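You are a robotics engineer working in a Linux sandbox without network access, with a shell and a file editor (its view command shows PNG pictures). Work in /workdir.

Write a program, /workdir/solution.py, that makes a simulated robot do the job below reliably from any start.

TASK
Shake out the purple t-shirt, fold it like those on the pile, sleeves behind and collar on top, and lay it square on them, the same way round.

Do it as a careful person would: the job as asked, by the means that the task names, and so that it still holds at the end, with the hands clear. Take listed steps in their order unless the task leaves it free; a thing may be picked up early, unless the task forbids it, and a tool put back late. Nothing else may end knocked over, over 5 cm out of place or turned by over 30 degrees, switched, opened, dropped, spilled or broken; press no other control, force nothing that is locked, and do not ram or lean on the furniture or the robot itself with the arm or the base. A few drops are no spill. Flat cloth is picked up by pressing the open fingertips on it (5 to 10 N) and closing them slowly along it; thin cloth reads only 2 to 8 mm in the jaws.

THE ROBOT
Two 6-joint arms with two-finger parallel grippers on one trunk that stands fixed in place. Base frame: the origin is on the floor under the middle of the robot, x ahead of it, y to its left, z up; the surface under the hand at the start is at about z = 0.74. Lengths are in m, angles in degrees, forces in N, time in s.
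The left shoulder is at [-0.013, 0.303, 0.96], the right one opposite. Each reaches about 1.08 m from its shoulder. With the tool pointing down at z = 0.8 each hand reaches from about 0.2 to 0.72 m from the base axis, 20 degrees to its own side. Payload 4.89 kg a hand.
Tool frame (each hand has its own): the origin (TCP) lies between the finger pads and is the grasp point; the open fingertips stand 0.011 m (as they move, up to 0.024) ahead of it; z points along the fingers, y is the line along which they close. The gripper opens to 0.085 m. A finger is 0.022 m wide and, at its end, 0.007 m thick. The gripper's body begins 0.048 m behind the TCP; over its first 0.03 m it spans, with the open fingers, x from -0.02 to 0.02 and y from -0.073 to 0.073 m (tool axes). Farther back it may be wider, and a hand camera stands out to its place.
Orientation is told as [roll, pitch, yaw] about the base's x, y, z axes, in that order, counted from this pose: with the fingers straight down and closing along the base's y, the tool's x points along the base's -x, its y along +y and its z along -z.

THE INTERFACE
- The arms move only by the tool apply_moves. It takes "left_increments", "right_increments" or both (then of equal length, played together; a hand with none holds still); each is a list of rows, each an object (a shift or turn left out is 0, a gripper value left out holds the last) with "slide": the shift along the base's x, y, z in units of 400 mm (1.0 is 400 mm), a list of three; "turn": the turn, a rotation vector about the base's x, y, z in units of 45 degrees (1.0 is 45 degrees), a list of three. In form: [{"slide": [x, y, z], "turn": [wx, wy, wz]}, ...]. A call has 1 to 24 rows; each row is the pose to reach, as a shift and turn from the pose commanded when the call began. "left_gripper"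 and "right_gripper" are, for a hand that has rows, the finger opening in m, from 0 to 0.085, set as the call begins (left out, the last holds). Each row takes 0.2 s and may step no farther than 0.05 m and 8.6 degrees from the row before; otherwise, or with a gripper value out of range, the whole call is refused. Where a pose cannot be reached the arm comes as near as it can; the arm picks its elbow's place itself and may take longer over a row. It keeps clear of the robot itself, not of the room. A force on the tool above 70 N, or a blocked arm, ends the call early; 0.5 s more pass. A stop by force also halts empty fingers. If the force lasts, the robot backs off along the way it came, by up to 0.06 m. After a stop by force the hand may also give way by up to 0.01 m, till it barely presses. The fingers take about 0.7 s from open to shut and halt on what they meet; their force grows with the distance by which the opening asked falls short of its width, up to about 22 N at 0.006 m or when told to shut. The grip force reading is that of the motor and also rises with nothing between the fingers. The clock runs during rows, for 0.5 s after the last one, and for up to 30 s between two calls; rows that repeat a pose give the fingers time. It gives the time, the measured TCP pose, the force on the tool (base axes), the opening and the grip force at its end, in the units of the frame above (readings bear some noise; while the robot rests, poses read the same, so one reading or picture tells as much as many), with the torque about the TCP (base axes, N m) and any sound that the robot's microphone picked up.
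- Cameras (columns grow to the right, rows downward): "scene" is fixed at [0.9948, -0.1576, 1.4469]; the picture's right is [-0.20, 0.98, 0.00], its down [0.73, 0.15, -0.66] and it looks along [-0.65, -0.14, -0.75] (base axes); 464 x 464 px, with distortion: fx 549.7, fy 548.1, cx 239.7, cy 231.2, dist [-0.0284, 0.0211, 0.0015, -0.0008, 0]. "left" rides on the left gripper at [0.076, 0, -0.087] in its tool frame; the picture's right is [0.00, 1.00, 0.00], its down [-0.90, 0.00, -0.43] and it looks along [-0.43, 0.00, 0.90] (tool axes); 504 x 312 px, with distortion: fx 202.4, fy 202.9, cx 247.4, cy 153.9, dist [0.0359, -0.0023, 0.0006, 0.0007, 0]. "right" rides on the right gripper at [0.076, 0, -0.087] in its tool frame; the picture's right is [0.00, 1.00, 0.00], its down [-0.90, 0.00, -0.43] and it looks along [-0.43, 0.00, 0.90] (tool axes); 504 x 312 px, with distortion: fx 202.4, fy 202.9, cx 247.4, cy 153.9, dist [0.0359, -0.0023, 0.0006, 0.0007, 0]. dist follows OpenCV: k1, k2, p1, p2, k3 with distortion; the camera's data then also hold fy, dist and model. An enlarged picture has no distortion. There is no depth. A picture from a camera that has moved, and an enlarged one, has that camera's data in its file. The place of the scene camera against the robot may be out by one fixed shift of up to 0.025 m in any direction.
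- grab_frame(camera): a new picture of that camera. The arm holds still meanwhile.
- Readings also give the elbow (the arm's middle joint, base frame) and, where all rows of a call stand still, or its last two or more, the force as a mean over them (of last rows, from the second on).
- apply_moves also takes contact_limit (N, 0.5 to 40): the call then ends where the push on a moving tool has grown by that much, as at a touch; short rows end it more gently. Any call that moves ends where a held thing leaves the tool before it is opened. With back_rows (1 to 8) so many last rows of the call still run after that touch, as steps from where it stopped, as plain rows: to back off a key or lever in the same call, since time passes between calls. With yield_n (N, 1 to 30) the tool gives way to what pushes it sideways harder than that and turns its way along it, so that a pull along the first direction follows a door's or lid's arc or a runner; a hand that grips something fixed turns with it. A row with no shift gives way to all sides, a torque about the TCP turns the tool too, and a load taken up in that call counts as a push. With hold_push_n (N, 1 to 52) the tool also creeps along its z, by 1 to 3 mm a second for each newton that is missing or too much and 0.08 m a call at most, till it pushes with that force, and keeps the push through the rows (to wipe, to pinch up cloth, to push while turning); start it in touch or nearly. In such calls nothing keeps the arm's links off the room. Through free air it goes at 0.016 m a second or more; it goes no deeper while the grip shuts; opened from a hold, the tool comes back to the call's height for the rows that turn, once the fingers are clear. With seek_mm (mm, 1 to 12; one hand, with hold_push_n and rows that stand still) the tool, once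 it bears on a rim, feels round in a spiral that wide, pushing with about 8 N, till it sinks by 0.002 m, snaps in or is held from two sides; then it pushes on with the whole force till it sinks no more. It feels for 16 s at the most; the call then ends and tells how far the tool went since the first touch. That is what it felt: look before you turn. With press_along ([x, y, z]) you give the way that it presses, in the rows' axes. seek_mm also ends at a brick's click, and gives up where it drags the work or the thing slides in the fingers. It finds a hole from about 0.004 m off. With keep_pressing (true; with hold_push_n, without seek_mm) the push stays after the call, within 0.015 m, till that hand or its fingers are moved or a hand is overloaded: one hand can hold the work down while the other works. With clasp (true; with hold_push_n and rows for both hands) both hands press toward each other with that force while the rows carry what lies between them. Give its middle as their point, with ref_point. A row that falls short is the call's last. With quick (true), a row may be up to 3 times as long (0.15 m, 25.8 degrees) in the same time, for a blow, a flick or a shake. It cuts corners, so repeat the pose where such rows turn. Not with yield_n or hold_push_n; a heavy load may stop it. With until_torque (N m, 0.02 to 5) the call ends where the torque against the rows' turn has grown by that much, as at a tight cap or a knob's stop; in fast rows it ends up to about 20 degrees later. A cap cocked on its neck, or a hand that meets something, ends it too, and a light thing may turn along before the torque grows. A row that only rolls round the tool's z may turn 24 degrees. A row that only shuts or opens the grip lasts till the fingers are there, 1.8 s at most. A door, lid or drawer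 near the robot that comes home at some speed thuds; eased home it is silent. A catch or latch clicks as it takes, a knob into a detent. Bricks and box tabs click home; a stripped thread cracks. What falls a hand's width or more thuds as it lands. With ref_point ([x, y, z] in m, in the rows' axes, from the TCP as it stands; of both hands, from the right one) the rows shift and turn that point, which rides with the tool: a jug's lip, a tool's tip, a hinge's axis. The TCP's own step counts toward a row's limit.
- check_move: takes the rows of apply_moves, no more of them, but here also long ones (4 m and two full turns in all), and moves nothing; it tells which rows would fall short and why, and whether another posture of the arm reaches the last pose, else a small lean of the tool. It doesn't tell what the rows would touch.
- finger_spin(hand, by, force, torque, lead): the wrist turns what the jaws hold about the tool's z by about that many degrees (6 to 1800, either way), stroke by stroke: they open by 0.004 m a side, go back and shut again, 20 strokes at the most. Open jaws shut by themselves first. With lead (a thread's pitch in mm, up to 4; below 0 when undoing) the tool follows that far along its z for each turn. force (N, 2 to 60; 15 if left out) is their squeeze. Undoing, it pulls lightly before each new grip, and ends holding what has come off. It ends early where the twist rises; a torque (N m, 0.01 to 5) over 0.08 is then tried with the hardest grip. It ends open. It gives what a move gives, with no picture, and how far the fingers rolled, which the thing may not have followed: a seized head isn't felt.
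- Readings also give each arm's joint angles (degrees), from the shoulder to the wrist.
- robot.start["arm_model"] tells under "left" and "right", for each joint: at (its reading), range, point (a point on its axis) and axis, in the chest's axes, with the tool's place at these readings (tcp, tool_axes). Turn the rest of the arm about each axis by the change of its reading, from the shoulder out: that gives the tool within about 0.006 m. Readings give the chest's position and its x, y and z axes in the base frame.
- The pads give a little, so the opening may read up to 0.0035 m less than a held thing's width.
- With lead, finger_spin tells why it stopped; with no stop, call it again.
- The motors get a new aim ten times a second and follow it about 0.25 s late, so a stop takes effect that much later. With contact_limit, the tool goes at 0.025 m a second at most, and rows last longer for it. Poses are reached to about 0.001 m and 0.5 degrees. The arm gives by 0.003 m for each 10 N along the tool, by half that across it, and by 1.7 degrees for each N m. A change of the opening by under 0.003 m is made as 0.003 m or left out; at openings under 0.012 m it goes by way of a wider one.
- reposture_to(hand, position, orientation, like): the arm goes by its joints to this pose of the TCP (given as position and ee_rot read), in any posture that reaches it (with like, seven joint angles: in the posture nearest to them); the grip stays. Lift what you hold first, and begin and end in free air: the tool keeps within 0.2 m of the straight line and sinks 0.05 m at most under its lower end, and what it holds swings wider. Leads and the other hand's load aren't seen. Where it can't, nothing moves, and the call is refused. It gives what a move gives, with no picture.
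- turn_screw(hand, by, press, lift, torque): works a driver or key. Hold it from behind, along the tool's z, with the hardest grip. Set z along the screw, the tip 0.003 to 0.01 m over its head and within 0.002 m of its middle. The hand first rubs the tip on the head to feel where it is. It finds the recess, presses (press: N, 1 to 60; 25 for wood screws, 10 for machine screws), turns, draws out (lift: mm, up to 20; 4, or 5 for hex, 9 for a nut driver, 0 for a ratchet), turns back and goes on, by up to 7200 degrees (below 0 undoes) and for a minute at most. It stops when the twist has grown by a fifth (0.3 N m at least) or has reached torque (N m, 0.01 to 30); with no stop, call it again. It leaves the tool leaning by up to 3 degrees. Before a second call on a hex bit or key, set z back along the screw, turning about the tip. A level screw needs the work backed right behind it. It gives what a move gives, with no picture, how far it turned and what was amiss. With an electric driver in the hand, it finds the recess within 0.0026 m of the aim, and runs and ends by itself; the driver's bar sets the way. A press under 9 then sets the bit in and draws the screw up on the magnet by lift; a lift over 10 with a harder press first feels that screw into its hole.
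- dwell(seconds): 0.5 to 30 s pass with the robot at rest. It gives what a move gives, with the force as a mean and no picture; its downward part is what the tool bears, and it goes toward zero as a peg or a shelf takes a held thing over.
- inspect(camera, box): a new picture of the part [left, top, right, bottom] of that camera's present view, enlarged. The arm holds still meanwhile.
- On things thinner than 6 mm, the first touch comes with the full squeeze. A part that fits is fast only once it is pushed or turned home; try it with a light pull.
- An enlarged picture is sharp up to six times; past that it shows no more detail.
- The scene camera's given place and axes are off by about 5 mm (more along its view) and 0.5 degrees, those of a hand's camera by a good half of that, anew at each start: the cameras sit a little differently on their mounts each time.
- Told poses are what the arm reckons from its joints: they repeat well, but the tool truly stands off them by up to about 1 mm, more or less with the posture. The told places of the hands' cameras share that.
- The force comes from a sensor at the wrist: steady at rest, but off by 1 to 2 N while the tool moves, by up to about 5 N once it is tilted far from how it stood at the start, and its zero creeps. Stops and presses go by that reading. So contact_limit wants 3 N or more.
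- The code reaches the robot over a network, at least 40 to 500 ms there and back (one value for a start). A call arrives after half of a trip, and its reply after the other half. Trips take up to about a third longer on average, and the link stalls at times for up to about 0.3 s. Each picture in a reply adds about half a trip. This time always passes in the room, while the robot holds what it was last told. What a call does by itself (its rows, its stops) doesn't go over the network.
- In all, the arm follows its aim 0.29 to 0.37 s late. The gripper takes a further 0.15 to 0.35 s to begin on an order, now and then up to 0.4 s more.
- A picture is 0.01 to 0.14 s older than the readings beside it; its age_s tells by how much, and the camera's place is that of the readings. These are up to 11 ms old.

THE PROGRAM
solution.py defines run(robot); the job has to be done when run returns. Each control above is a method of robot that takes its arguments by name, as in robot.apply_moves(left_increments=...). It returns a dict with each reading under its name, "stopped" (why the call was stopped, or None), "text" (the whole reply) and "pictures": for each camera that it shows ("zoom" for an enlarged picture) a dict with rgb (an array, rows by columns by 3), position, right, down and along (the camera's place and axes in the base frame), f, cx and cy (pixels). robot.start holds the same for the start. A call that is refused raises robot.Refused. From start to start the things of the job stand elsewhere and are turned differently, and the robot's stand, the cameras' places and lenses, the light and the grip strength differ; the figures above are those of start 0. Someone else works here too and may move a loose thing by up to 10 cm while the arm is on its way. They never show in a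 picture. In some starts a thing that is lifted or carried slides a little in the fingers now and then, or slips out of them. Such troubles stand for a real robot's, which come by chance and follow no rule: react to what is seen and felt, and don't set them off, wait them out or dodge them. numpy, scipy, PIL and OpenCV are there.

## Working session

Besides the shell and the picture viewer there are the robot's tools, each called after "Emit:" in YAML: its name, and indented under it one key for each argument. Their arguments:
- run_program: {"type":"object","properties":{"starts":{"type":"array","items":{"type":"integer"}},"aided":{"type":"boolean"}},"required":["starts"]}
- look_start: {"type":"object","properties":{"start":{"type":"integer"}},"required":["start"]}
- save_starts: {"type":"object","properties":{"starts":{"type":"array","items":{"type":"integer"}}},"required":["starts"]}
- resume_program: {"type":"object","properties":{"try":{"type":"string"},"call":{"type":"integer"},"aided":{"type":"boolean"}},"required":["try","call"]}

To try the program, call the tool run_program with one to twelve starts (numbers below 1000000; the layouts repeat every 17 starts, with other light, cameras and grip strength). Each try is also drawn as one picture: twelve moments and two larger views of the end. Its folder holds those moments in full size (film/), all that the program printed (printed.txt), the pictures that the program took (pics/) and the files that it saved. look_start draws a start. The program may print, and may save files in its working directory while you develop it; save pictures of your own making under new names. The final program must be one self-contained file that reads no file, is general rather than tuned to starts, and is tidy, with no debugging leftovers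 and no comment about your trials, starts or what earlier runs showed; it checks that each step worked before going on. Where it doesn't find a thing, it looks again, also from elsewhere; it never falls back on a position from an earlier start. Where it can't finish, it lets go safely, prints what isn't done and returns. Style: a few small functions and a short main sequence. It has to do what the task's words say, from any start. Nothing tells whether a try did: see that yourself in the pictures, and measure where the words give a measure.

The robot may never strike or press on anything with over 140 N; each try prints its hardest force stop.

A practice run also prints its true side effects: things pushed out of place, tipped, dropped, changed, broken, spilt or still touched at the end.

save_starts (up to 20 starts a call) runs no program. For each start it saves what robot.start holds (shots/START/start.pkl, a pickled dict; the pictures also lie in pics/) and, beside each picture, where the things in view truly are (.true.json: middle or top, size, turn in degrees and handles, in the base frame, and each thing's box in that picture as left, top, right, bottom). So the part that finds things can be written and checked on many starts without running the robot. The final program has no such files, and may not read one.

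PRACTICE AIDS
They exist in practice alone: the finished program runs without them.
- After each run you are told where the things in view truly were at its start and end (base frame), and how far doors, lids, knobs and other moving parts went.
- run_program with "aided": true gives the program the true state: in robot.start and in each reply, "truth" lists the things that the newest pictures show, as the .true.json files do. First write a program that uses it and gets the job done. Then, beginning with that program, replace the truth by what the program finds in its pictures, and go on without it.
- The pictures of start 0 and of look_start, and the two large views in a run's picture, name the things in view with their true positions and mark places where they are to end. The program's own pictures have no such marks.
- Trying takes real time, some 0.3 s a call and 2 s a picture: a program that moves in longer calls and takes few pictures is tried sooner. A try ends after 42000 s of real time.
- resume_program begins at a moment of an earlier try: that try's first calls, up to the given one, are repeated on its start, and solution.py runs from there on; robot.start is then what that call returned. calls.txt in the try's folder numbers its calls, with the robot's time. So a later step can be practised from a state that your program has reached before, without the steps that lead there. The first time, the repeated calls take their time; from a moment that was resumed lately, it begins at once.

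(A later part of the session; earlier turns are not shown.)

Emit:
run_program:
  starts: [1,18,35,52,69,86,103,120,137,154,171,188]
  aided: true

```text
start 1: the program ran to its end; ended at 139 s after 65 calls; force stops 1, the hardest at 77 N; side effects: none; picture: runs/007_start1/film.png
truly, at the start (base frame, m): purple t-shirt middle [0.669, 0.165, 0.772], its own corners (two of the hem, then the upper outer ends) [[0.59, 0.159, 0.741], [0.662, 0.168, 0.741], [0.718, 0.066, 0.741], [0.614, 0.241, 0.741]], the middle of its top edge [0.753, 0.141, 0.745], 20% lying open; folded pink t-shirt middle [0.685, -0.235, 0.771], turned -121.0 degrees; washing tub middle [0.624, 0.552, 0.782], turned -97.0 degrees; folded yellow t-shirt middle [0.682, -0.236, 0.75], turned -122.0 degrees
truly, at the end (base frame, m): purple t-shirt middle [0.713, 0.183, 0.748], its own corners (two of the hem, then the upper outer ends) [[0.931, 0.169, 0.755], [0.917, 0.155, 0.763], [0.615, 0.225, 0.752], [0.656, 0.375, 0.751]], the middle of its top edge [0.519, 0.178, 0.742], 54% lying open; folded pink t-shirt middle [0.685, -0.235, 0.771], turned -121.0 degrees; folded yellow t-shirt middle [0.682, -0.236, 0.75], turned -122.0 degrees
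1] Fz0.8 w0.0296
[pressed] t=53.8 r=1007  | l [0.564, 0.382, 0.805] Fz5.8 w0.0403 | r [0.462, -0.4, 1.061] Fz0.4 w0.0296
[pinched] t=55.8 r=1014  | l [0.564, 0.382, 0.797] Fz0.2 w0.0 | r [0.462, -0.4, 1.061] Fz0.7 w0.0296
[carried] t=59.9 r=1046  | l [0.559, 0.137, 0.779] Fz-0.2 w0.0 | r [0.462, -0.4, 1.061] Fz0.6 w0.0296
   hem [0.901 0.303 0.742]
[down] t=68.0 r=1126  | l [0.901, 0.303, 0.768] Fz0.3 w0.04 | r [0.462, -0.4, 1.061] Fz1.1 w0.0296
[pressed] t=69.4 r=1149  | l [0.901, 0.303, 0.765] Fz6.3 w0.04 | r [0.462, -0.4, 1.061] Fz1.1 w0.0296
[pinched] t=71.4 r=1196  | l [0.902, 0.302, 0.767] Fz5.8 w0.0022 | r [0.462, -0.4, 1.061] Fz1.0 w0.0296
[carried] t=73.8 r=1242  | l [0.927, 0.162, 0.774] Fz0.1 w0.0022 | r [0.462, -0.4, 1.061] Fz0.9 w0.0296
   T [[0.931, 0.167, 0.751], [0.908, 0.003, 0.746], [0.575, -0.065, 0.756], [0.661, 0.374, 0.751]] [0.516, 0.181, 0.742] 0.774 0.8
[down] t=85.3 r=1317  | l [0.574, -0.066, 0.768] Fz0.2 w0.04 | r [0.458, -0.4, 1.06] Fz1.0 w0.0296
[pressed] t=86.7 r=1346  | l [0.574, -0.065, 0.764] Fz6.5 w0.0403 | r [0.458, -0.4, 1.06] Fz0.9 w0.0296
[pinched] t=88.9 r=1398  | l [0.575, -0.065, 0.766] Fz6.7 w0.0022 | r [0.458, -0.4, 1.06] Fz0.9 w0.0296
[carried] t=92.5 r=1473  | l [0.6, 0.212, 0.776] Fz0.5 w0.0022 | r [0.458, -0.401, 1.06] Fz0.2 w0.0296
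   hem [0.901 0.068 0.753]
[down] t=99.7 r=1553  | l [0.9, 0.068, 0.769] Fz0.6 w0.0403 | r [0.458, -0.4, 1.06] Fz0.9 w0.0296
[pressed] t=101.1 r=1585  | l [0.9, 0.068, 0.767] Fz5.6 w0.0407 | r [0.458, -0.4, 1.06] Fz1.0 w0.0296
[pinched] t=104.9 r=1691  | l [0.901, 0.068, 0.769] Fz6.3 w0.0041 | r [0.458, -0.4, 1.06] Fz1.0 w0.0296
[carried] t=106.9 r=1737  | l [0.923, 0.132, 0.777] Fz2.1 w0.0041 | r [0.458, -0.4, 1.06] Fz-0.4 w0.0296
   T [[0.931, 0.169, 0.755], [0.92, 0.149, 0.769], [0.616, 0.224, 0.753], [0.656, 0.375, 0.751]] [0.518, 0.177, 0.742] 0.773 0.54
[down] t=120.5 r=1825  | l [0.461, 0.4, 1.06] Fz-0.2 w0.0851 | r [0.529, 0.177, 0.772] Fz1.7 w0.0496
[pressed] t=121.9 r=1849  | l [0.461, 0.4, 1.06] Fz0.0 w0.0851 | r [0.53, 0.177, 0.769] Fz1.2 w0.0496
[pinched] t=124.1 r=1884  | l [0.461, 0.4, 1.06] Fz-0.1 w0.0851 | r [0.53, 0.177, 0.765] Fz4.8 w0.0
[carried] t=126.8 r=1907  | l [0.461, 0.4, 1.06] Fz0.5 w0.0851 | r [0.722, 0.161, 0.926] Fz1.2 w0.0
[carried] t=129.7 r=1924  | l [0.46, 0.4, 1.06] Fz0.3 w0.0851 | r [0.904, 0.139, 0.784] Fz1.3 w0.0
   T [[0.931, 0.169, 0.755], [0.917, 0.155, 0.763], [0.615, 0.225, 0.752], [0.656, 0.375, 0.751]] [0.519, 0.178, 0.742] 0.773 0.54

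start 18: the program ran to its end; ended at 142 s after 64 calls; force stops 1, the hardest at 118 N; side effects: none; picture: runs/007_start18/film.png
truly, at the start (base frame, m): purple t-shirt middle [0.669, 0.165, 0.772], its own corners (two of the hem, then the upper outer ends) [[0.59, 0.159, 0.741], [0.662, 0.168, 0.741], [0.718, 0.066, 0.741], [0.614, 0.241, 0.741]], the middle of its top edge [0.753, 0.141, 0.745], 20% lying open; folded pink t-shirt middle [0.685, -0.235, 0.771], turned -121.0 degrees; washing tub middle [0.624, 0.552, 0.782], turned -97.0 degrees; folded yellow t-shirt middle [0.682, -0.236, 0.75], turned -122.0 degrees; gingham towel middle [1.001, 0.504, 0.761], its own corners [[0.99, 0.529, 0.741], [1.072, 0.379, 0.746], [0.933, 0.4, 0.741], [0.963, 0.668, 0.743]], 21% lying open
truly, at the end (base frame, m): purple t-shirt middle [0.621, 0.18, 0.751], its own corners (two of the hem, then the upper outer ends) [[0.506, 0.2, 0.749], [0.501, 0.163, 0.748], [0.614, 0.205, 0.751], [0.659, 0.367, 0.751]], the middle of its top edge [0.506, 0.17, 0.742], 37% lying open; folded pink t-shirt middle [0.685, -0.235, 0.771], turned -121.0 degrees; folded yellow t-shirt middle [0.682, -0.236, 0.75], turned -122.0 degrees
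.06] Fz0.2 w0.0297
[pressed] t=53.1 r=985  | l [0.578, 0.402, 0.799] Fz4.0 w0.0623 | r [0.46, -0.4, 1.06] Fz0.3 w0.0297
[pinched] t=59.5 r=1013  | l [0.578, 0.402, 0.799] Fz4.3 w0.0623 | r [0.46, -0.4, 1.06] Fz0.3 w0.0297
[carried] t=63.1 r=1038  | l [0.577, 0.104, 0.777] Fz-0.9 w0.0 | r [0.461, -0.4, 1.06] Fz0.1 w0.0297
   hem [0.905 0.308 0.746]
[down] t=71.3 r=1071  | l [0.905, 0.308, 0.768] Fz-0.6 w0.04 | r [0.461, -0.4, 1.06] Fz0.1 w0.0297
[pressed] t=73.0 r=1101  | l [0.905, 0.308, 0.764] Fz7.0 w0.0405 | r [0.461, -0.4, 1.06] Fz0.0 w0.0297
[pinched] t=75.2 r=1148  | l [0.906, 0.307, 0.766] Fz5.2 w0.0028 | r [0.461, -0.4, 1.06] Fz0.0 w0.0297
[carried] t=77.8 r=1207  | l [0.906, 0.168, 0.775] Fz0.2 w0.0028 | r [0.461, -0.4, 1.06] Fz0.1 w0.0297
   T [[0.913, 0.171, 0.756], [0.912, 0.013, 0.75], [0.585, -0.063, 0.756], [0.63, 0.368, 0.752]] [0.502, 0.173, 0.742] 0.771 0.82
[down] t=89.9 r=1297  | l [0.585, -0.064, 0.768] Fz0.0 w0.04 | r [0.46, -0.4, 1.06] Fz0.0 w0.0297
[pressed] t=91.5 r=1326  | l [0.586, -0.064, 0.764] Fz8.1 w0.0407 | r [0.46, -0.4, 1.06] Fz0.2 w0.0297
[pinched] t=94.0 r=1377  | l [0.586, -0.063, 0.766] Fz4.9 w0.0028 | r [0.46, -0.4, 1.06] Fz0.1 w0.0297
[carried] t=97.6 r=1446  | l [0.601, 0.2, 0.776] Fz0.1 w0.0028 | r [0.46, -0.4, 1.06] Fz0.2 w0.0297
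   hem [0.909 0.058 0.747]
[down] t=105.2 r=1536  | l [0.907, 0.058, 0.768] Fz-0.5 w0.0396 | r [0.46, -0.4, 1.06] Fz0.2 w0.0297
[pressed] t=106.8 r=1569  | l [0.908, 0.058, 0.764] Fz5.1 w0.04 | r [0.46, -0.4, 1.06] Fz0.1 w0.0297
[pinched] t=109.8 r=1637  | l [0.908, 0.058, 0.766] Fz6.3 w0.0048 | r [0.46, -0.4, 1.06] Fz0.2 w0.0297
[carried] t=112.0 r=1686  | l [0.903, 0.137, 0.775] Fz0.7 w0.0048 | r [0.46, -0.399, 1.06] Fz0.1 w0.0297
   T [[0.91, 0.17, 0.754], [0.9, 0.152, 0.764], [0.61, 0.209, 0.753], [0.63, 0.368, 0.752]] [0.501, 0.171, 0.742] 0.775 0.59
[down] t=123.8 r=1775  | l [0.907, 0.152, 0.772] Fz-0.2 w0.0499 | r [0.46, -0.4, 1.06] Fz0.2 w0.0297
[pressed] t=125.4 r=1806  | l [0.907, 0.152, 0.766] Fz3.5 w0.0504 | r [0.46, -0.401, 1.06] Fz0.0 w0.0297
[pinched] t=128.0 r=1862  | l [0.907, 0.152, 0.769] Fz6.7 w0.0023 | r [0.46, -0.401, 1.06] Fz0.1 w0.0297
[carried] t=130.9 r=1918  | l [0.71, 0.157, 0.922] Fz-0.4 w0.0023 | r [0.46, -0.4, 1.06] Fz0.2 w0.0297
[carried] t=134.0 r=1977  | l [0.519, 0.163, 0.787] Fz-0.2 w0.0023 | r [0.46, -0.4, 1.06] Fz0.2 w0.0297
   T [[0.506, 0.2, 0.749], [0.501, 0.163, 0.748], [0.614, 0.205, 0.751], [0.659, 0.367, 0.751]] [0.506, 0.17, 0.742] 0.794 0.37

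start 35: the program ran to its end; ended at 141 s after 65 calls; force stops 1, the hardest at 87 N; side effects: none; picture: runs/007_start35/film.png
truly, at the start (base frame, m): purple t-shirt middle [0.669, 0.165, 0.772], its own corners (two of the hem, then the upper outer ends) [[0.59, 0.159, 0.741], [0.662, 0.168, 0.741], [0.718, 0.066, 0.741], [0.614, 0.241, 0.741]], the middle of its top edge [0.753, 0.141, 0.745], 20% lying open; washing tub middle [0.624, 0.552, 0.782], turned -97.0 degrees; folded pink t-shirt middle [0.685, -0.235, 0.771], turned -121.0 degrees; folded yellow t-shirt middle [0.682, -0.236, 0.75], turned -122.0 degrees
truly, at the end (base frame, m): purple t-shirt middle [0.697, 0.188, 0.747], its own corners (two of the hem, then the upper outer ends) [[0.906, 0.174, 0.75], [0.911, 0.156, 0.77], [0.605, 0.221, 0.754], [0.631, 0.373, 0.752]], the middle of its top edge [0.501, 0.17, 0.743], 58% lying open; folded pink t-shirt middle [0.685, -0.235, 0.771], turned -121.0 degrees; folded yellow t-shirt middle [0.682, -0.236, 0.75], turned -122.0 degrees
0.0627 | r [0.459, -0.4, 1.06] Fz1.0 w0.0301
[pressed] t=50.4 r=956  | l [0.574, 0.404, 0.795] Fz4.3 w0.0656 | r [0.46, -0.4, 1.06] Fz0.8 w0.0301
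[pinched] t=56.7 r=980  | l [0.574, 0.404, 0.795] Fz4.5 w0.0656 | r [0.46, -0.4, 1.06] Fz0.9 w0.0301
[carried] t=60.4 r=1005  | l [0.578, 0.107, 0.787] Fz2.0 w0.0 | r [0.46, -0.4, 1.06] Fz0.7 w0.0301
   hem [0.907 0.323 0.742]
[down] t=67.6 r=1034  | l [0.908, 0.324, 0.768] Fz1.1 w0.04 | r [0.46, -0.4, 1.06] Fz0.7 w0.0301
[pressed] t=69.1 r=1058  | l [0.907, 0.324, 0.765] Fz2.7 w0.04 | r [0.46, -0.4, 1.06] Fz0.6 w0.0301
[pinched] t=71.2 r=1108  | l [0.908, 0.323, 0.767] Fz5.7 w0.0019 | r [0.459, -0.4, 1.06] Fz0.6 w0.0301
[carried] t=73.9 r=1169  | l [0.909, 0.167, 0.787] Fz1.7 w0.0019 | r [0.46, -0.4, 1.06] Fz0.6 w0.0301
   T [[0.909, 0.184, 0.752], [0.912, 0.019, 0.752], [0.584, -0.055, 0.754], [0.631, 0.373, 0.751]] [0.498, 0.175, 0.745] 0.77 0.82
[down] t=85.1 r=1227  | l [0.585, -0.056, 0.769] Fz0.9 w0.04 | r [0.46, -0.4, 1.06] Fz1.1 w0.0301
[pressed] t=86.6 r=1252  | l [0.585, -0.056, 0.765] Fz1.5 w0.0403 | r [0.46, -0.4, 1.06] Fz1.0 w0.0301
[pinched] t=89.0 r=1299  | l [0.585, -0.055, 0.767] Fz6.5 w0.0029 | r [0.46, -0.4, 1.06] Fz1.1 w0.0301
[carried] t=92.5 r=1373  | l [0.598, 0.222, 0.786] Fz-0.1 w0.0029 | r [0.46, -0.4, 1.06] Fz0.9 w0.0301
   hem [0.911 0.073 0.752]
[down] t=100.3 r=1447  | l [0.91, 0.072, 0.77] Fz1.0 w0.0397 | r [0.46, -0.4, 1.06] Fz0.9 w0.0301
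[pressed] t=101.8 r=1476  | l [0.91, 0.073, 0.767] Fz4.1 w0.04 | r [0.46, -0.4, 1.06] Fz1.2 w0.0301
[pinched] t=108.0 r=1636  | l [0.91, 0.072, 0.768] Fz5.7 w0.0061 | r [0.46, -0.4, 1.06] Fz0.8 w0.0301
[carried] t=110.4 r=1689  | l [0.909, 0.162, 0.785] Fz-0.2 w0.0048 | r [0.46, -0.399, 1.06] Fz0.9 w0.0301
   T [[0.906, 0.175, 0.75], [0.91, 0.155, 0.774], [0.605, 0.221, 0.754], [0.631, 0.373, 0.752]] [0.497, 0.17, 0.744] 0.775 0.58
[down] t=123.8 r=1781  | l [0.46, 0.4, 1.06] Fz0.5 w0.0851 | r [0.508, 0.169, 0.772] Fz0.9 w0.0496
[pressed] t=125.2 r=1803  | l [0.46, 0.4, 1.06] Fz0.5 w0.0851 | r [0.508, 0.169, 0.768] Fz0.8 w0.0496
[pinched] t=127.5 r=1840  | l [0.46, 0.4, 1.06] Fz0.6 w0.0851 | r [0.509, 0.169, 0.765] Fz6.0 w0.0
[carried] t=130.2 r=1862  | l [0.46, 0.4, 1.06] Fz0.6 w0.0851 | r [0.704, 0.167, 0.874] Fz0.6 w0.0
[carried] t=133.1 r=1883  | l [0.46, 0.4, 1.06] Fz0.8 w0.0851 | r [0.888, 0.156, 0.784] Fz2.6 w0.0
   T [[0.906, 0.174, 0.75], [0.911, 0.156, 0.77], [0.605, 0.221, 0.754], [0.631, 0.373, 0.752]] [0.501, 0.17, 0.743] 0.774 0.58

start 52: the program ran to its end; ended at 119 s after 64 calls; force stops 1, the hardest at 147 N; side effects: none; picture: runs/007_start52/film.png
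truly, at the start (base frame, m): purple t-shirt middle [0.669, 0.165, 0.772], its own corners (two of the hem, then the upper outer ends) [[0.59, 0.159, 0.741], [0.662, 0.168, 0.741], [0.718, 0.066, 0.741], [0.614, 0.241, 0.741]], the middle of its top edge [0.753, 0.141, 0.745], 20% lying open; folded pink t-shirt middle [0.685, -0.235, 0.771], turned -121.0 degrees; folded yellow t-shirt middle [0.682, -0.236, 0.75], turned -122.0 degrees; washing tub middle [0.624, 0.552, 0.782], turned -97.0 degrees
truly, at the end (base frame, m): purple t-shirt middle [0.603, 0.175, 0.754], its own corners (two of the hem, then the upper outer ends) [[0.536, 0.147, 0.768], [0.512, 0.172, 0.771], [0.582, 0.213, 0.749], [0.637, 0.368, 0.748]], the middle of its top edge [0.476, 0.167, 0.743], 34% lying open; folded pink t-shirt middle [0.685, -0.235, 0.771], turned -121.0 degrees; folded yellow t-shirt middle [0.682, -0.236, 0.75], turned -122.0 degrees
6] Fz-0.4 w0.0295
[pressed] t=47.4 r=885  | l [0.575, 0.396, 0.804] Fz4.9 w0.0428 | r [0.46, -0.4, 1.06] Fz-0.4 w0.0295
[pinched] t=50.0 r=895  | l [0.575, 0.396, 0.798] Fz-0.2 w0.0 | r [0.46, -0.4, 1.06] Fz-0.3 w0.0295
[carried] t=53.5 r=908  | l [0.572, 0.096, 0.787] Fz-0.3 w0.0 | r [0.461, -0.4, 1.06] Fz0.2 w0.0295
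   hem [0.901 0.307 0.742]
[down] t=59.9 r=942  | l [0.901, 0.308, 0.767] Fz0.2 w0.04 | r [0.46, -0.4, 1.06] Fz-0.6 w0.0295
[pressed] t=61.2 r=969  | l [0.901, 0.308, 0.765] Fz5.9 w0.04 | r [0.46, -0.4, 1.06] Fz-0.4 w0.0295
[pinched] t=63.1 r=1011  | l [0.902, 0.307, 0.767] Fz5.9 w0.0025 | r [0.46, -0.4, 1.06] Fz-0.4 w0.0295
[carried] t=65.8 r=1064  | l [0.903, 0.138, 0.785] Fz0.0 w0.0025 | r [0.46, -0.4, 1.06] Fz-0.2 w0.0295
   T [[0.907, 0.149, 0.752], [0.908, 0.005, 0.748], [0.582, -0.072, 0.75], [0.649, 0.376, 0.751]] [0.503, 0.169, 0.742] 0.768 0.77
[down] t=75.1 r=1140  | l [0.582, -0.073, 0.768] Fz0.5 w0.0396 | r [0.46, -0.4, 1.06] Fz-0.3 w0.0295
[pressed] t=76.4 r=1167  | l [0.582, -0.073, 0.766] Fz6.6 w0.04 | r [0.46, -0.4, 1.06] Fz-0.3 w0.0295
[pinched] t=78.5 r=1220  | l [0.583, -0.072, 0.768] Fz4.8 w0.0029 | r [0.46, -0.4, 1.06] Fz-0.3 w0.0295
[carried] t=82.0 r=1298  | l [0.599, 0.217, 0.786] Fz0.9 w0.0029 | r [0.46, -0.4, 1.06] Fz-0.5 w0.0295
   hem [0.908 0.05  0.748]
[down] t=88.2 r=1371  | l [0.906, 0.05, 0.769] Fz0.3 w0.0407 | r [0.46, -0.4, 1.06] Fz-0.6 w0.0295
[pressed] t=89.5 r=1399  | l [0.908, 0.05, 0.765] Fz6.0 w0.0407 | r [0.46, -0.4, 1.06] Fz-0.5 w0.0295
[pinched] t=93.0 r=1482  | l [0.908, 0.05, 0.767] Fz5.5 w0.0043 | r [0.46, -0.4, 1.06] Fz-0.5 w0.0295
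[carried] t=95.5 r=1545  | l [0.906, 0.162, 0.784] Fz1.0 w0.004 | r [0.46, -0.4, 1.06] Fz-0.2 w0.0295
   T [[0.901, 0.135, 0.749], [0.898, 0.164, 0.767], [0.609, 0.211, 0.752], [0.642, 0.371, 0.75]] [0.502, 0.158, 0.743] 0.783 0.53
[down] t=105.2 r=1622  | l [0.907, 0.149, 0.773] Fz1.4 w0.0504 | r [0.46, -0.4, 1.06] Fz-0.3 w0.0295
[pressed] t=106.5 r=1654  | l [0.907, 0.149, 0.77] Fz3.2 w0.0504 | r [0.46, -0.4, 1.06] Fz-0.2 w0.0295
[pinched] t=108.4 r=1716  | l [0.908, 0.149, 0.774] Fz6.2 w0.0032 | r [0.46, -0.4, 1.06] Fz-0.2 w0.0295
[carried] t=110.9 r=1775  | l [0.712, 0.155, 0.873] Fz0.2 w0.0029 | r [0.46, -0.4, 1.06] Fz-0.2 w0.0295
[carried] t=113.3 r=1828  | l [0.519, 0.161, 0.787] Fz1.1 w0.0029 | r [0.46, -0.4, 1.06] Fz-0.3 w0.0295
   T [[0.536, 0.147, 0.768], [0.512, 0.172, 0.771], [0.582, 0.213, 0.749], [0.637, 0.368, 0.748]] [0.476, 0.167, 0.743] 0.792 0.34

start 69: the program ran to its end; ended at 138 s after 65 calls; force stops 0; side effects: none; picture: runs/007_start69/film.png
truly, at the start (base frame, m): purple t-shirt middle [0.669, 0.165, 0.772], its own corners (two of the hem, then the upper outer ends) [[0.59, 0.159, 0.741], [0.662, 0.168, 0.741], [0.718, 0.066, 0.741], [0.614, 0.241, 0.741]], the middle of its top edge [0.753, 0.141, 0.745], 20% lying open; washing tub middle [0.624, 0.552, 0.782], turned -97.0 degrees; folded pink t-shirt middle [0.685, -0.235, 0.771], turned -121.0 degrees; folded yellow t-shirt middle [0.682, -0.236, 0.75], turned -122.0 degrees
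truly, at the end (base frame, m): purple t-shirt middle [0.791, -0.04, 0.764], its own corners (two of the hem, then the upper outer ends) [[0.838, -0.084, 0.741], [0.966, 0.01, 0.741], [0.758, -0.096, 0.755], [0.852, -0.093, 0.741]], the middle of its top edge [0.826, -0.077, 0.78], 23% lying open; folded pink t-shirt middle [0.657, -0.269, 0.771], turned -145.0 degrees; folded yellow t-shirt middle [0.698, -0.254, 0.75], turned -126.0 degrees
1.06] Fz0.0 w0.0295
[pressed] t=53.0 r=989  | l [0.892, -0.005, 0.765] Fz4.8 w0.04 | r [0.46, -0.4, 1.06] Fz0.2 w0.0295
[pinched] t=55.1 r=1027  | l [0.892, -0.005, 0.766] Fz5.8 w0.0025 | r [0.46, -0.4, 1.06] Fz0.2 w0.0295
[carried] t=57.2 r=1068  | l [0.865, -0.026, 0.774] Fz0.8 w0.0019 | r [0.46, -0.4, 1.06] Fz0.2 w0.0295
[down] t=64.8 r=1156  | l [0.498, 0.196, 0.768] Fz1.3 w0.0403 | r [0.46, -0.4, 1.06] Fz-0.2 w0.0295
[pressed] t=66.3 r=1184  | l [0.498, 0.196, 0.766] Fz1.5 w0.0403 | r [0.46, -0.4, 1.06] Fz-0.3 w0.0295
[pinched] t=72.6 r=1335  | l [0.499, 0.195, 0.766] Fz8.2 w0.004 | r [0.46, -0.4, 1.06] Fz-0.2 w0.0295
[carried] t=76.4 r=1423  | l [0.507, -0.094, 0.776] Fz1.2 w0.004 | r [0.46, -0.4, 1.06] Fz-0.5 w0.0295
   T [[0.691, -0.079, 0.742], [0.86, -0.017, 0.742], [0.629, -0.055, 0.762], [0.507, -0.109, 0.741]] [0.452, -0.048, 0.743] 0.793 0.36
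   hem [ 0.691 -0.079  0.742]
[down] t=86.7 r=1519  | l [0.691, -0.08, 0.768] Fz0.8 w0.04 | r [0.46, -0.401, 1.06] Fz-0.5 w0.0295
[pressed] t=88.2 r=1550  | l [0.691, -0.08, 0.766] Fz3.6 w0.04 | r [0.46, -0.401, 1.06] Fz-0.4 w0.0295
[pinched] t=90.4 r=1604  | l [0.692, -0.079, 0.767] Fz6.1 w0.0019 | r [0.46, -0.4, 1.06] Fz-0.3 w0.0295
[carried] t=93.5 r=1682  | l [0.864, -0.056, 0.776] Fz0.4 w0.0019 | r [0.46, -0.4, 1.06] Fz-0.8 w0.0295
[down] t=100.8 r=1785  | l [0.593, -0.13, 0.769] Fz1.2 w0.0412 | r [0.46, -0.4, 1.06] Fz0.1 w0.0295
[pressed] t=102.3 r=1818  | l [0.593, -0.13, 0.764] Fz5.7 w0.04 | r [0.46, -0.4, 1.06] Fz-0.2 w0.0295
[pinched] t=104.5 r=1860  | l [0.593, -0.13, 0.766] Fz5.1 w0.0028 | r [0.46, -0.4, 1.06] Fz-0.5 w0.0295
[carried] t=106.5 r=1903  | l [0.602, -0.136, 0.776] Fz0.3 w0.0028 | r [0.46, -0.401, 1.06] Fz-0.3 w0.0295
   T [[0.856, -0.07, 0.754], [0.957, 0.0, 0.742], [0.743, -0.092, 0.759], [0.609, -0.146, 0.741]] [0.562, -0.086, 0.742] 0.795 0.35
[down] t=120.2 r=1990  | l [0.46, 0.4, 1.06] Fz0.6 w0.0853 | r [0.574, -0.086, 0.773] Fz-0.3 w0.0496
[pressed] t=121.8 r=2015  | l [0.46, 0.4, 1.06] Fz0.7 w0.0853 | r [0.574, -0.086, 0.767] Fz2.0 w0.0499
[pinched] t=123.9 r=2050  | l [0.46, 0.4, 1.06] Fz0.6 w0.0853 | r [0.575, -0.086, 0.769] Fz6.9 w0.004
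[carried] t=126.4 r=2090  | l [0.46, 0.4, 1.06] Fz0.7 w0.0853 | r [0.714, -0.064, 0.874] Fz-0.3 w0.004
[carried] t=129.3 r=2134  | l [0.46, 0.4, 1.06] Fz0.7 w0.0853 | r [0.856, -0.041, 0.787] Fz-0.3 w0.004
   T [[0.838, -0.084, 0.741], [0.966, 0.01, 0.741], [0.758, -0.096, 0.755], [0.852, -0.093, 0.741]] [0.826, -0.077, 0.78] 0.822 0.23

start 86: the program ran to its end; ended at 144 s after 64 calls; force stops 1, the hardest at 96 N; side effects: none; picture: runs/007_start86/film.png
truly, at the start (base frame, m): purple t-shirt middle [0.669, 0.165, 0.772], its own corners (two of the hem, then the upper outer ends) [[0.59, 0.159, 0.741], [0.662, 0.168, 0.741], [0.718, 0.066, 0.741], [0.614, 0.241, 0.741]], the middle of its top edge [0.753, 0.141, 0.745], 20% lying open; washing tub middle [0.624, 0.552, 0.782], turned -97.0 degrees; folded pink t-shirt middle [0.685, -0.235, 0.771], turned -121.0 degrees; folded yellow t-shirt middle [0.682, -0.236, 0.75], turned -122.0 degrees
truly, at the end (base frame, m): purple t-shirt middle [0.612, 0.177, 0.754], its own corners (two of the hem, then the upper outer ends) [[0.504, 0.171, 0.761], [0.502, 0.152, 0.75], [0.624, 0.187, 0.747], [0.665, 0.368, 0.754]], the middle of its top edge [0.492, 0.183, 0.742], 36% lying open; folded pink t-shirt middle [0.685, -0.235, 0.771], turned -121.0 degrees; folded yellow t-shirt middle [0.682, -0.236, 0.75], turned -122.0 degrees
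905, 0.31, 0.764] Fz6.3 w0.0403 | r [0.461, -0.4, 1.06] Fz0.0 w0.0294
[pinched] t=58.5 r=1090  | l [0.906, 0.309, 0.766] Fz6.6 w0.0026 | r [0.461, -0.4, 1.06] Fz0.0 w0.0294
[carried] t=61.5 r=1155  | l [0.905, 0.14, 0.784] Fz1.5 w0.0026 | r [0.461, -0.4, 1.06] Fz0.2 w0.0294
[down] t=70.3 r=1211 stopped in row 11 (left hand): the force on the tool passed  | l [0.663, 0.379, 0.804] Fz2.5 w0.0403 | r [0.461, -0.4, 1.06] Fz-0.3 w0.0294
[pressed] t=71.9 r=1216  | l [0.663, 0.379, 0.804] Fz4.6 w0.0435 | r [0.461, -0.4, 1.06] Fz0.2 w0.0294
[pinched] t=74.2 r=1224  | l [0.663, 0.379, 0.799] Fz0.2 w0.0 | r [0.461, -0.4, 1.06] Fz0.0 w0.0294
[carried] t=77.7 r=1233  | l [0.661, 0.11, 0.788] Fz0.6 w0.0 | r [0.462, -0.4, 1.06] Fz0.0 w0.0294
   T [[0.905, 0.154, 0.758], [0.914, 0.014, 0.749], [0.585, -0.063, 0.755], [0.657, 0.378, 0.755]] [0.509, 0.177, 0.742] 0.778 0.79
   hem [0.914 0.014 0.749]
[down] t=91.0 r=1278  | l [0.91, 0.014, 0.77] Fz0.4 w0.0403 | r [0.459, -0.4, 1.06] Fz-0.1 w0.0294
[pressed] t=92.7 r=1302  | l [0.911, 0.013, 0.765] Fz4.8 w0.0406 | r [0.459, -0.4, 1.06] Fz-0.1 w0.0294
[pinched] t=94.9 r=1349  | l [0.912, 0.014, 0.767] Fz5.2 w0.0019 | r [0.459, -0.4, 1.06] Fz-0.1 w0.0294
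[carried] t=98.0 r=1407  | l [0.905, 0.166, 0.785] Fz-0.2 w0.0019 | r [0.459, -0.4, 1.06] Fz0.2 w0.0294
[down] t=106.2 r=1479  | l [0.629, -0.042, 0.768] Fz0.6 w0.04 | r [0.459, -0.4, 1.06] Fz-0.1 w0.0294
[pressed] t=107.8 r=1508  | l [0.63, -0.042, 0.764] Fz5.9 w0.0403 | r [0.459, -0.4, 1.06] Fz-0.2 w0.0294
[pinched] t=110.2 r=1568  | l [0.63, -0.042, 0.766] Fz6.5 w0.0029 | r [0.459, -0.4, 1.06] Fz-0.3 w0.0294
[carried] t=113.7 r=1642  | l [0.644, 0.188, 0.786] Fz-0.6 w0.0029 | r [0.459, -0.4, 1.06] Fz0.0 w0.0294
   T [[0.908, 0.158, 0.759], [0.895, 0.15, 0.774], [0.647, 0.189, 0.751], [0.656, 0.377, 0.755]] [0.512, 0.172, 0.742] 0.774 0.59
[down] t=125.3 r=1727  | l [0.909, 0.152, 0.771] Fz0.4 w0.0506 | r [0.46, -0.4, 1.06] Fz-0.1 w0.0294
[pressed] t=126.9 r=1760  | l [0.909, 0.152, 0.766] Fz4.0 w0.0506 | r [0.459, -0.4, 1.06] Fz0.0 w0.0294
[pinched] t=129.4 r=1815  | l [0.909, 0.152, 0.769] Fz5.5 w0.0051 | r [0.459, -0.4, 1.06] Fz-0.1 w0.0294
[carried] t=132.2 r=1873  | l [0.715, 0.157, 0.923] Fz0.2 w0.0051 | r [0.46, -0.4, 1.06] Fz0.4 w0.0294
[carried] t=135.5 r=1936  | l [0.521, 0.162, 0.787] Fz0.6 w0.0051 | r [0.46, -0.4, 1.06] Fz0.4 w0.0294
   T [[0.504, 0.171, 0.761], [0.502, 0.152, 0.75], [0.624, 0.187, 0.747], [0.665, 0.368, 0.754]] [0.492, 0.183, 0.742] 0.798 0.36

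start 103: the program ran to its end; ended at 125 s after 64 calls; force stops 1, the hardest at 111 N; side effects: none; picture: runs/007_start103/film.png
truly, at the start (base frame, m): purple t-shirt middle [0.669, 0.165, 0.772], its own corners (two of the hem, then the upper outer ends) [[0.59, 0.159, 0.741], [0.662, 0.168, 0.741], [0.718, 0.066, 0.741], [0.614, 0.241, 0.741]], the middle of its top edge [0.753, 0.141, 0.745], 20% lying open; folded pink t-shirt middle [0.685, -0.235, 0.771], turned -121.0 degrees; washing tub middle [0.624, 0.552, 0.782], turned -97.0 degrees; folded yellow t-shirt middle [0.682, -0.236, 0.75], turned -122.0 degrees
truly, at the end (base frame, m): purple t-shirt middle [0.538, 0.157, 0.779], its own corners (two of the hem, then the upper outer ends) [[0.619, 0.231, 0.755], [0.493, 0.194, 0.796], [0.507, 0.168, 0.752], [0.568, 0.215, 0.744]], the middle of its top edge [0.415, 0.202, 0.725], 28% lying open; folded pink t-shirt middle [0.685, -0.235, 0.771], turned -121.0 degrees; folded yellow t-shirt middle [0.682, -0.236, 0.75], turned -122.0 degrees; washing tub middle [0.558, 0.261, 0.788], turned -144.0 degrees
799] Fz4.8 w0.0544 | r [0.46, -0.4, 1.06] Fz-0.4 w0.0295
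[pinched] t=53.9 r=959  | l [0.586, 0.398, 0.804] Fz3.6 w0.0353 | r [0.459, -0.4, 1.06] Fz-0.5 w0.0295
[carried] t=57.2 r=1021 stopped in row 12 (left hand): the held thing left the tool; | l [0.584, 0.119, 0.787] Fz5.1 w0.0353 | r [0.459, -0.4, 1.06] Fz0.1 w0.0295
   hem [0.891 0.309 0.742]
[down] t=64.5 r=1121  | l [0.891, 0.309, 0.768] Fz0.5 w0.0407 | r [0.46, -0.4, 1.06] Fz-0.2 w0.0295
[pressed] t=65.7 r=1150  | l [0.891, 0.309, 0.765] Fz5.6 w0.0407 | r [0.459, -0.4, 1.06] Fz-0.3 w0.0295
[pinched] t=67.6 r=1200  | l [0.891, 0.308, 0.767] Fz6.9 w0.0025 | r [0.459, -0.4, 1.06] Fz-0.4 w0.0295
[carried] t=69.5 r=1248  | l [0.9, 0.153, 0.775] Fz0.2 w0.0025 | r [0.459, -0.4, 1.06] Fz0.3 w0.0295
   T [[0.899, 0.168, 0.755], [0.912, -0.006, 0.746], [0.589, -0.096, 0.756], [0.614, 0.242, 0.744]] [0.49, 0.14, 0.742] 0.768 0.82
[down] t=79.0 r=1335  | l [0.589, -0.096, 0.768] Fz0.8 w0.04 | r [0.46, -0.4, 1.06] Fz0.2 w0.0295
[pressed] t=80.2 r=1363  | l [0.589, -0.097, 0.765] Fz8.3 w0.04 | r [0.46, -0.4, 1.06] Fz0.2 w0.0295
[pinched] t=82.1 r=1415  | l [0.59, -0.096, 0.767] Fz5.0 w0.0025 | r [0.46, -0.4, 1.06] Fz0.0 w0.0295
[carried] t=85.8 r=1519  | l [0.614, 0.243, 0.776] Fz3.7 w0.0025 | r [0.46, -0.4, 1.06] Fz0.4 w0.0295
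   hem [0.797 0.018 0.744]
[down] t=92.4 r=1667  | l [0.798, 0.017, 0.768] Fz1.3 w0.0407 | r [0.46, -0.4, 1.06] Fz0.0 w0.0295
[pressed] t=93.7 r=1701  | l [0.797, 0.018, 0.767] Fz4.2 w0.0403 | r [0.46, -0.4, 1.06] Fz0.2 w0.0295
[pinched] t=95.7 r=1752  | l [0.798, 0.018, 0.768] Fz6.5 w0.0029 | r [0.46, -0.4, 1.06] Fz0.0 w0.0295
[carried] t=98.1 r=1804  | l [0.9, 0.151, 0.775] Fz0.8 w0.0029 | r [0.46, -0.4, 1.06] Fz0.3 w0.0295
   T [[0.911, 0.201, 0.755], [0.907, 0.141, 0.769], [0.681, 0.167, 0.752], [0.616, 0.243, 0.744]] [0.505, 0.139, 0.755] 0.836 0.49
[down] t=108.0 r=1894  | l [0.902, 0.152, 0.773] Fz0.6 w0.0504 | r [0.46, -0.4, 1.06] Fz0.2 w0.0295
[pressed] t=109.2 r=1921  | l [0.902, 0.152, 0.767] Fz2.3 w0.0504 | r [0.46, -0.4, 1.06] Fz0.2 w0.0295
[pinched] t=112.3 r=1996  | l [0.901, 0.152, 0.769] Fz6.7 w0.0072 | r [0.46, -0.4, 1.06] Fz0.3 w0.0295
[carried] t=115.2 r=2063  | l [0.708, 0.161, 0.964] Fz-0.6 w0.0072 | r [0.46, -0.4, 1.06] Fz0.4 w0.0295
[carried] t=117.9 r=2128  | l [0.518, 0.166, 0.805] Fz44.7 w0.0072 | r [0.459, -0.4, 1.06] Fz0.6 w0.0295
   T [[0.619, 0.231, 0.755], [0.493, 0.194, 0.796], [0.507, 0.168, 0.752], [0.568, 0.215, 0.744]] [0.415, 0.202, 0.725] 0.848 0.28

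start 120: the program ran to its end; ended at 132 s after 65 calls; force stops 0; side effects: none; picture: runs/007_start120/film.png
truly, at the start (base frame, m): purple t-shirt middle [0.669, 0.165, 0.772], its own corners (two of the hem, then the upper outer ends) [[0.59, 0.159, 0.741], [0.662, 0.168, 0.741], [0.718, 0.066, 0.741], [0.614, 0.241, 0.741]], the middle of its top edge [0.753, 0.141, 0.745], 20% lying open; washing tub middle [0.624, 0.552, 0.782], turned -97.0 degrees; folded pink t-shirt middle [0.685, -0.235, 0.771], turned -121.0 degrees; folded yellow t-shirt middle [0.682, -0.236, 0.75], turned -122.0 degrees
truly, at the end (base frame, m): purple t-shirt middle [0.786, 0.159, 0.757], its own corners (two of the hem, then the upper outer ends) [[0.884, 0.157, 0.753], [0.899, 0.124, 0.756], [0.787, 0.145, 0.75], [0.668, 0.197, 0.76]], the middle of its top edge [0.871, 0.154, 0.755], 31% lying open; folded pink t-shirt middle [0.685, -0.235, 0.771], turned -121.0 degrees; folded yellow t-shirt middle [0.682, -0.236, 0.75], turned -122.0 degrees
767] Fz3.9 w0.048 | r [0.46, -0.4, 1.059] Fz-0.3 w0.0296
[pinched] t=56.5 r=1087  | l [0.578, 0.402, 0.768] Fz6.8 w0.0456 | r [0.46, -0.4, 1.059] Fz-0.1 w0.0296
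[carried] t=57.8 r=1114 stopped in row 3 (left hand): the held thing left the tool;  | l [0.578, 0.354, 0.811] Fz6.3 w0.0328 | r [0.46, -0.4, 1.059] Fz-0.3 w0.0296
   hem [0.906 0.307 0.744]
[down] t=65.0 r=1154  | l [0.906, 0.307, 0.767] Fz0.0 w0.0406 | r [0.46, -0.4, 1.059] Fz-0.2 w0.0296
[pressed] t=66.4 r=1179  | l [0.906, 0.307, 0.764] Fz6.4 w0.041 | r [0.46, -0.4, 1.059] Fz-0.1 w0.0296
[pinched] t=68.4 r=1224  | l [0.907, 0.307, 0.766] Fz6.7 w0.0023 | r [0.46, -0.4, 1.059] Fz0.0 w0.0296
[carried] t=70.5 r=1263  | l [0.902, 0.165, 0.775] Fz-0.2 w0.0023 | r [0.46, -0.4, 1.059] Fz0.2 w0.0296
   T [[0.891, 0.155, 0.757], [0.908, 0.003, 0.745], [0.582, -0.059, 0.75], [0.615, 0.341, 0.757]] [0.501, 0.172, 0.742] 0.777 0.79
[down] t=81.3 r=1365  | l [0.582, -0.059, 0.768] Fz0.7 w0.0406 | r [0.46, -0.4, 1.06] Fz0.2 w0.0296
[pressed] t=82.7 r=1394  | l [0.582, -0.06, 0.766] Fz6.0 w0.0406 | r [0.46, -0.4, 1.06] Fz0.0 w0.0296
[pinched] t=84.7 r=1443  | l [0.583, -0.059, 0.768] Fz6.1 w0.0031 | r [0.46, -0.4, 1.06] Fz0.0 w0.0296
[carried] t=87.9 r=1514  | l [0.599, 0.194, 0.775] Fz0.3 w0.0031 | r [0.46, -0.4, 1.06] Fz-0.1 w0.0296
   hem [0.872 0.015 0.749]
[down] t=94.9 r=1599  | l [0.872, 0.014, 0.768] Fz1.6 w0.0402 | r [0.46, -0.4, 1.06] Fz0.3 w0.0296
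[pressed] t=96.3 r=1627  | l [0.872, 0.015, 0.767] Fz5.3 w0.0406 | r [0.46, -0.4, 1.06] Fz0.7 w0.0296
[pinched] t=98.5 r=1678  | l [0.872, 0.015, 0.768] Fz6.0 w0.002 | r [0.46, -0.4, 1.06] Fz0.3 w0.0296
[carried] t=100.5 r=1724  | l [0.901, 0.134, 0.775] Fz0.4 w0.002 | r [0.46, -0.4, 1.06] Fz0.6 w0.0296
   T [[0.896, 0.162, 0.752], [0.908, 0.128, 0.757], [0.615, 0.19, 0.76], [0.615, 0.341, 0.757]] [0.505, 0.165, 0.742] 0.777 0.61
[down] t=114.0 r=1798  | l [0.461, 0.4, 1.06] Fz0.0 w0.085 | r [0.516, 0.165, 0.772] Fz0.3 w0.0495
[pressed] t=115.4 r=1814  | l [0.461, 0.4, 1.06] Fz0.0 w0.085 | r [0.517, 0.165, 0.765] Fz0.4 w0.0499
[pinched] t=118.0 r=1865  | l [0.461, 0.399, 1.06] Fz-0.1 w0.085 | r [0.518, 0.165, 0.766] Fz6.3 w0.002
[carried] t=120.8 r=1913  | l [0.461, 0.399, 1.06] Fz-0.1 w0.085 | r [0.702, 0.156, 0.964] Fz-0.1 w0.002
[carried] t=123.8 r=1969  | l [0.461, 0.4, 1.06] Fz0.0 w0.085 | r [0.882, 0.144, 0.785] Fz0.1 w0.002
   T [[0.884, 0.157, 0.753], [0.899, 0.124, 0.756], [0.787, 0.145, 0.75], [0.668, 0.197, 0.76]] [0.871, 0.154, 0.755] 0.8 0.31

start 137: the program ran to its end; ended at 122 s after 65 calls; force stops 1, the hardest at 116 N; side effects: none; picture: runs/007_start137/film.png
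truly, at the start (base frame, m): purple t-shirt middle [0.669, 0.165, 0.772], its own corners (two of the hem, then the upper outer ends) [[0.59, 0.159, 0.741], [0.662, 0.168, 0.741], [0.718, 0.066, 0.741], [0.614, 0.241, 0.741]], the middle of its top edge [0.753, 0.141, 0.745], 20% lying open; washing tub middle [0.624, 0.553, 0.782], turned -97.0 degrees; folded pink t-shirt middle [0.685, -0.235, 0.771], turned -121.0 degrees; folded yellow t-shirt middle [0.682, -0.236, 0.75], turned -122.0 degrees
truly, at the end (base frame, m): purple t-shirt middle [0.805, 0.161, 0.755], its own corners (two of the hem, then the upper outer ends) [[0.918, 0.128, 0.753], [0.884, -0.026, 0.746], [0.806, 0.186, 0.744], [0.69, 0.278, 0.76]], the middle of its top edge [0.877, 0.152, 0.758], 34% lying open; folded pink t-shirt middle [0.685, -0.235, 0.771], turned -121.0 degrees; folded yellow t-shirt middle [0.682, -0.236, 0.75], turned -122.0 degrees
 t=45.8 r=817  | l [0.84, 0.306, 0.764] Fz6.2 w0.0403 | r [0.46, -0.399, 1.06] Fz0.1 w0.0297
[pinched] t=47.8 r=874  | l [0.84, 0.306, 0.766] Fz5.8 w0.0031 | r [0.46, -0.399, 1.06] Fz-0.1 w0.0297
[carried] t=50.2 r=932  | l [0.835, 0.168, 0.775] Fz0.7 w0.0031 | r [0.46, -0.399, 1.06] Fz-0.1 w0.0297
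[down] t=56.7 r=998 stopped in row 10 (left hand): the force on the tool passed  | l [0.66, 0.371, 0.806] Fz-0.1 w0.0403 | r [0.46, -0.4, 1.06] Fz-0.4 w0.0297
[pressed] t=58.1 r=1004  | l [0.661, 0.372, 0.806] Fz7.6 w0.0403 | r [0.46, -0.4, 1.06] Fz-0.3 w0.0297
[pinched] t=60.1 r=1012  | l [0.661, 0.372, 0.798] Fz-0.3 w0.0 | r [0.46, -0.4, 1.06] Fz0.0 w0.0297
[carried] t=63.3 r=1027  | l [0.662, 0.127, 0.778] Fz-0.3 w0.0 | r [0.46, -0.4, 1.06] Fz0.3 w0.0297
   T [[0.892, 0.169, 0.758], [0.909, 0.012, 0.747], [0.585, -0.064, 0.756], [0.66, 0.372, 0.746]] [0.501, 0.176, 0.742] 0.771 0.8
   hem [0.909 0.012 0.747]
[down] t=73.3 r=1068  | l [0.829, -0.003, 0.768] Fz-0.1 w0.0395 | r [0.46, -0.4, 1.06] Fz0.1 w0.0297
[pressed] t=74.7 r=1094  | l [0.83, -0.003, 0.764] Fz6.5 w0.04 | r [0.46, -0.4, 1.06] Fz0.1 w0.0297
[pinched] t=76.7 r=1140  | l [0.83, -0.003, 0.766] Fz6.7 w0.0 | r [0.46, -0.4, 1.06] Fz0.2 w0.0297
[carried] t=79.1 r=1169  | l [0.834, 0.137, 0.775] Fz0.1 w0.0 | r [0.46, -0.4, 1.06] Fz0.4 w0.0297
[down] t=86.0 r=1245  | l [0.578, -0.067, 0.769] Fz0.0 w0.04 | r [0.46, -0.4, 1.06] Fz0.0 w0.0297
[pressed] t=87.3 r=1270  | l [0.579, -0.068, 0.764] Fz9.0 w0.0403 | r [0.46, -0.4, 1.06] Fz0.3 w0.0297
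[pinched] t=89.4 r=1314  | l [0.579, -0.067, 0.766] Fz4.6 w0.0028 | r [0.46, -0.4, 1.06] Fz0.0 w0.0297
[carried] t=93.0 r=1393  | l [0.597, 0.203, 0.776] Fz0.4 w0.0028 | r [0.46, -0.4, 1.06] Fz0.0 w0.0297
   T [[0.888, 0.15, 0.757], [0.861, -0.002, 0.748], [0.61, 0.222, 0.755], [0.651, 0.369, 0.746]] [0.499, 0.174, 0.742] 0.773 0.61
[down] t=105.7 r=1477  | l [0.461, 0.4, 1.06] Fz-0.5 w0.0848 | r [0.511, 0.173, 0.772] Fz0.2 w0.0496
[pressed] t=107.1 r=1513  | l [0.461, 0.4, 1.06] Fz-0.4 w0.0848 | r [0.511, 0.173, 0.766] Fz0.4 w0.0496
[pinched] t=109.3 r=1556  | l [0.461, 0.4, 1.06] Fz-0.5 w0.0848 | r [0.512, 0.173, 0.766] Fz5.9 w0.002
[carried] t=111.7 r=1608  | l [0.461, 0.4, 1.06] Fz-0.5 w0.0848 | r [0.699, 0.161, 0.903] Fz-0.6 w0.002
[carried] t=114.3 r=1672  | l [0.461, 0.4, 1.061] Fz-0.5 w0.0848 | r [0.882, 0.144, 0.785] Fz1.0 w0.002
   T [[0.918, 0.128, 0.753], [0.884, -0.026, 0.746], [0.806, 0.186, 0.744], [0.69, 0.278, 0.76]] [0.877, 0.152, 0.758] 0.793 0.34

start 154: the program ran to its end; ended at 140 s after 64 calls; force stops 1, the hardest at 95 N; side effects: none; picture: runs/007_start154/film.png
truly, at the start (base frame, m): purple t-shirt middle [0.669, 0.165, 0.772], its own corners (two of the hem, then the upper outer ends) [[0.59, 0.159, 0.741], [0.662, 0.168, 0.741], [0.718, 0.066, 0.741], [0.614, 0.241, 0.741]], the middle of its top edge [0.753, 0.141, 0.745], 20% lying open; washing tub middle [0.624, 0.552, 0.782], turned -97.0 degrees; folded pink t-shirt middle [0.685, -0.235, 0.771], turned -121.0 degrees; folded yellow t-shirt middle [0.682, -0.236, 0.75], turned -122.0 degrees
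truly, at the end (base frame, m): purple t-shirt middle [0.617, 0.173, 0.755], its own corners (two of the hem, then the upper outer ends) [[0.484, 0.155, 0.756], [0.622, 0.142, 0.75], [0.635, 0.18, 0.749], [0.657, 0.368, 0.753]], the middle of its top edge [0.499, 0.169, 0.742], 35% lying open; folded pink t-shirt middle [0.685, -0.235, 0.771], turned -121.0 degrees; folded yellow t-shirt middle [0.682, -0.236, 0.75], turned -122.0 degrees
, 0.309, 0.764] Fz7.1 w0.0409 | r [0.46, -0.4, 1.06] Fz-0.1 w0.0297
[pinched] t=56.6 r=1091  | l [0.843, 0.309, 0.766] Fz6.7 w0.0031 | r [0.46, -0.4, 1.06] Fz-0.5 w0.0297
[carried] t=59.6 r=1166  | l [0.838, 0.147, 0.784] Fz-0.3 w0.0031 | r [0.46, -0.4, 1.06] Fz-0.4 w0.0297
[down] t=67.6 r=1247 stopped in row 10 (left hand): the force on the tool passed  | l [0.661, 0.379, 0.804] Fz4.0 w0.0403 | r [0.46, -0.399, 1.06] Fz-0.1 w0.0297
[pressed] t=69.2 r=1252  | l [0.662, 0.38, 0.805] Fz5.5 w0.0437 | r [0.46, -0.399, 1.06] Fz-0.2 w0.0297
[pinched] t=71.7 r=1262  | l [0.662, 0.379, 0.796] Fz-0.3 w0.0 | r [0.46, -0.399, 1.06] Fz-0.1 w0.0297
[carried] t=75.2 r=1277  | l [0.661, 0.11, 0.788] Fz-0.2 w0.0 | r [0.46, -0.399, 1.06] Fz-0.4 w0.0297
   T [[0.896, 0.143, 0.757], [0.91, 0.013, 0.75], [0.585, -0.064, 0.756], [0.656, 0.378, 0.753]] [0.503, 0.177, 0.743] 0.776 0.81
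   hem [0.91  0.013 0.75 ]
[down] t=87.0 r=1317  | l [0.836, -0.001, 0.767] Fz0.2 w0.04 | r [0.46, -0.4, 1.06] Fz-0.3 w0.0297
[pressed] t=88.7 r=1350  | l [0.836, -0.001, 0.764] Fz7.3 w0.0403 | r [0.46, -0.4, 1.06] Fz0.0 w0.0297
[pinched] t=91.1 r=1399  | l [0.836, -0.0, 0.766] Fz6.6 w0.0017 | r [0.46, -0.4, 1.06] Fz-0.3 w0.0297
[carried] t=94.1 r=1466  | l [0.838, 0.162, 0.785] Fz0.5 w0.0017 | r [0.46, -0.4, 1.06] Fz0.0 w0.0297
[down] t=102.6 r=1552  | l [0.64, -0.031, 0.768] Fz-0.6 w0.0403 | r [0.46, -0.4, 1.06] Fz-0.5 w0.0297
[pressed] t=104.2 r=1581  | l [0.641, -0.032, 0.764] Fz6.3 w0.0409 | r [0.46, -0.4, 1.06] Fz-0.4 w0.0297
[pinched] t=106.6 r=1639  | l [0.641, -0.031, 0.766] Fz5.7 w0.0028 | r [0.46, -0.4, 1.06] Fz-0.7 w0.0297
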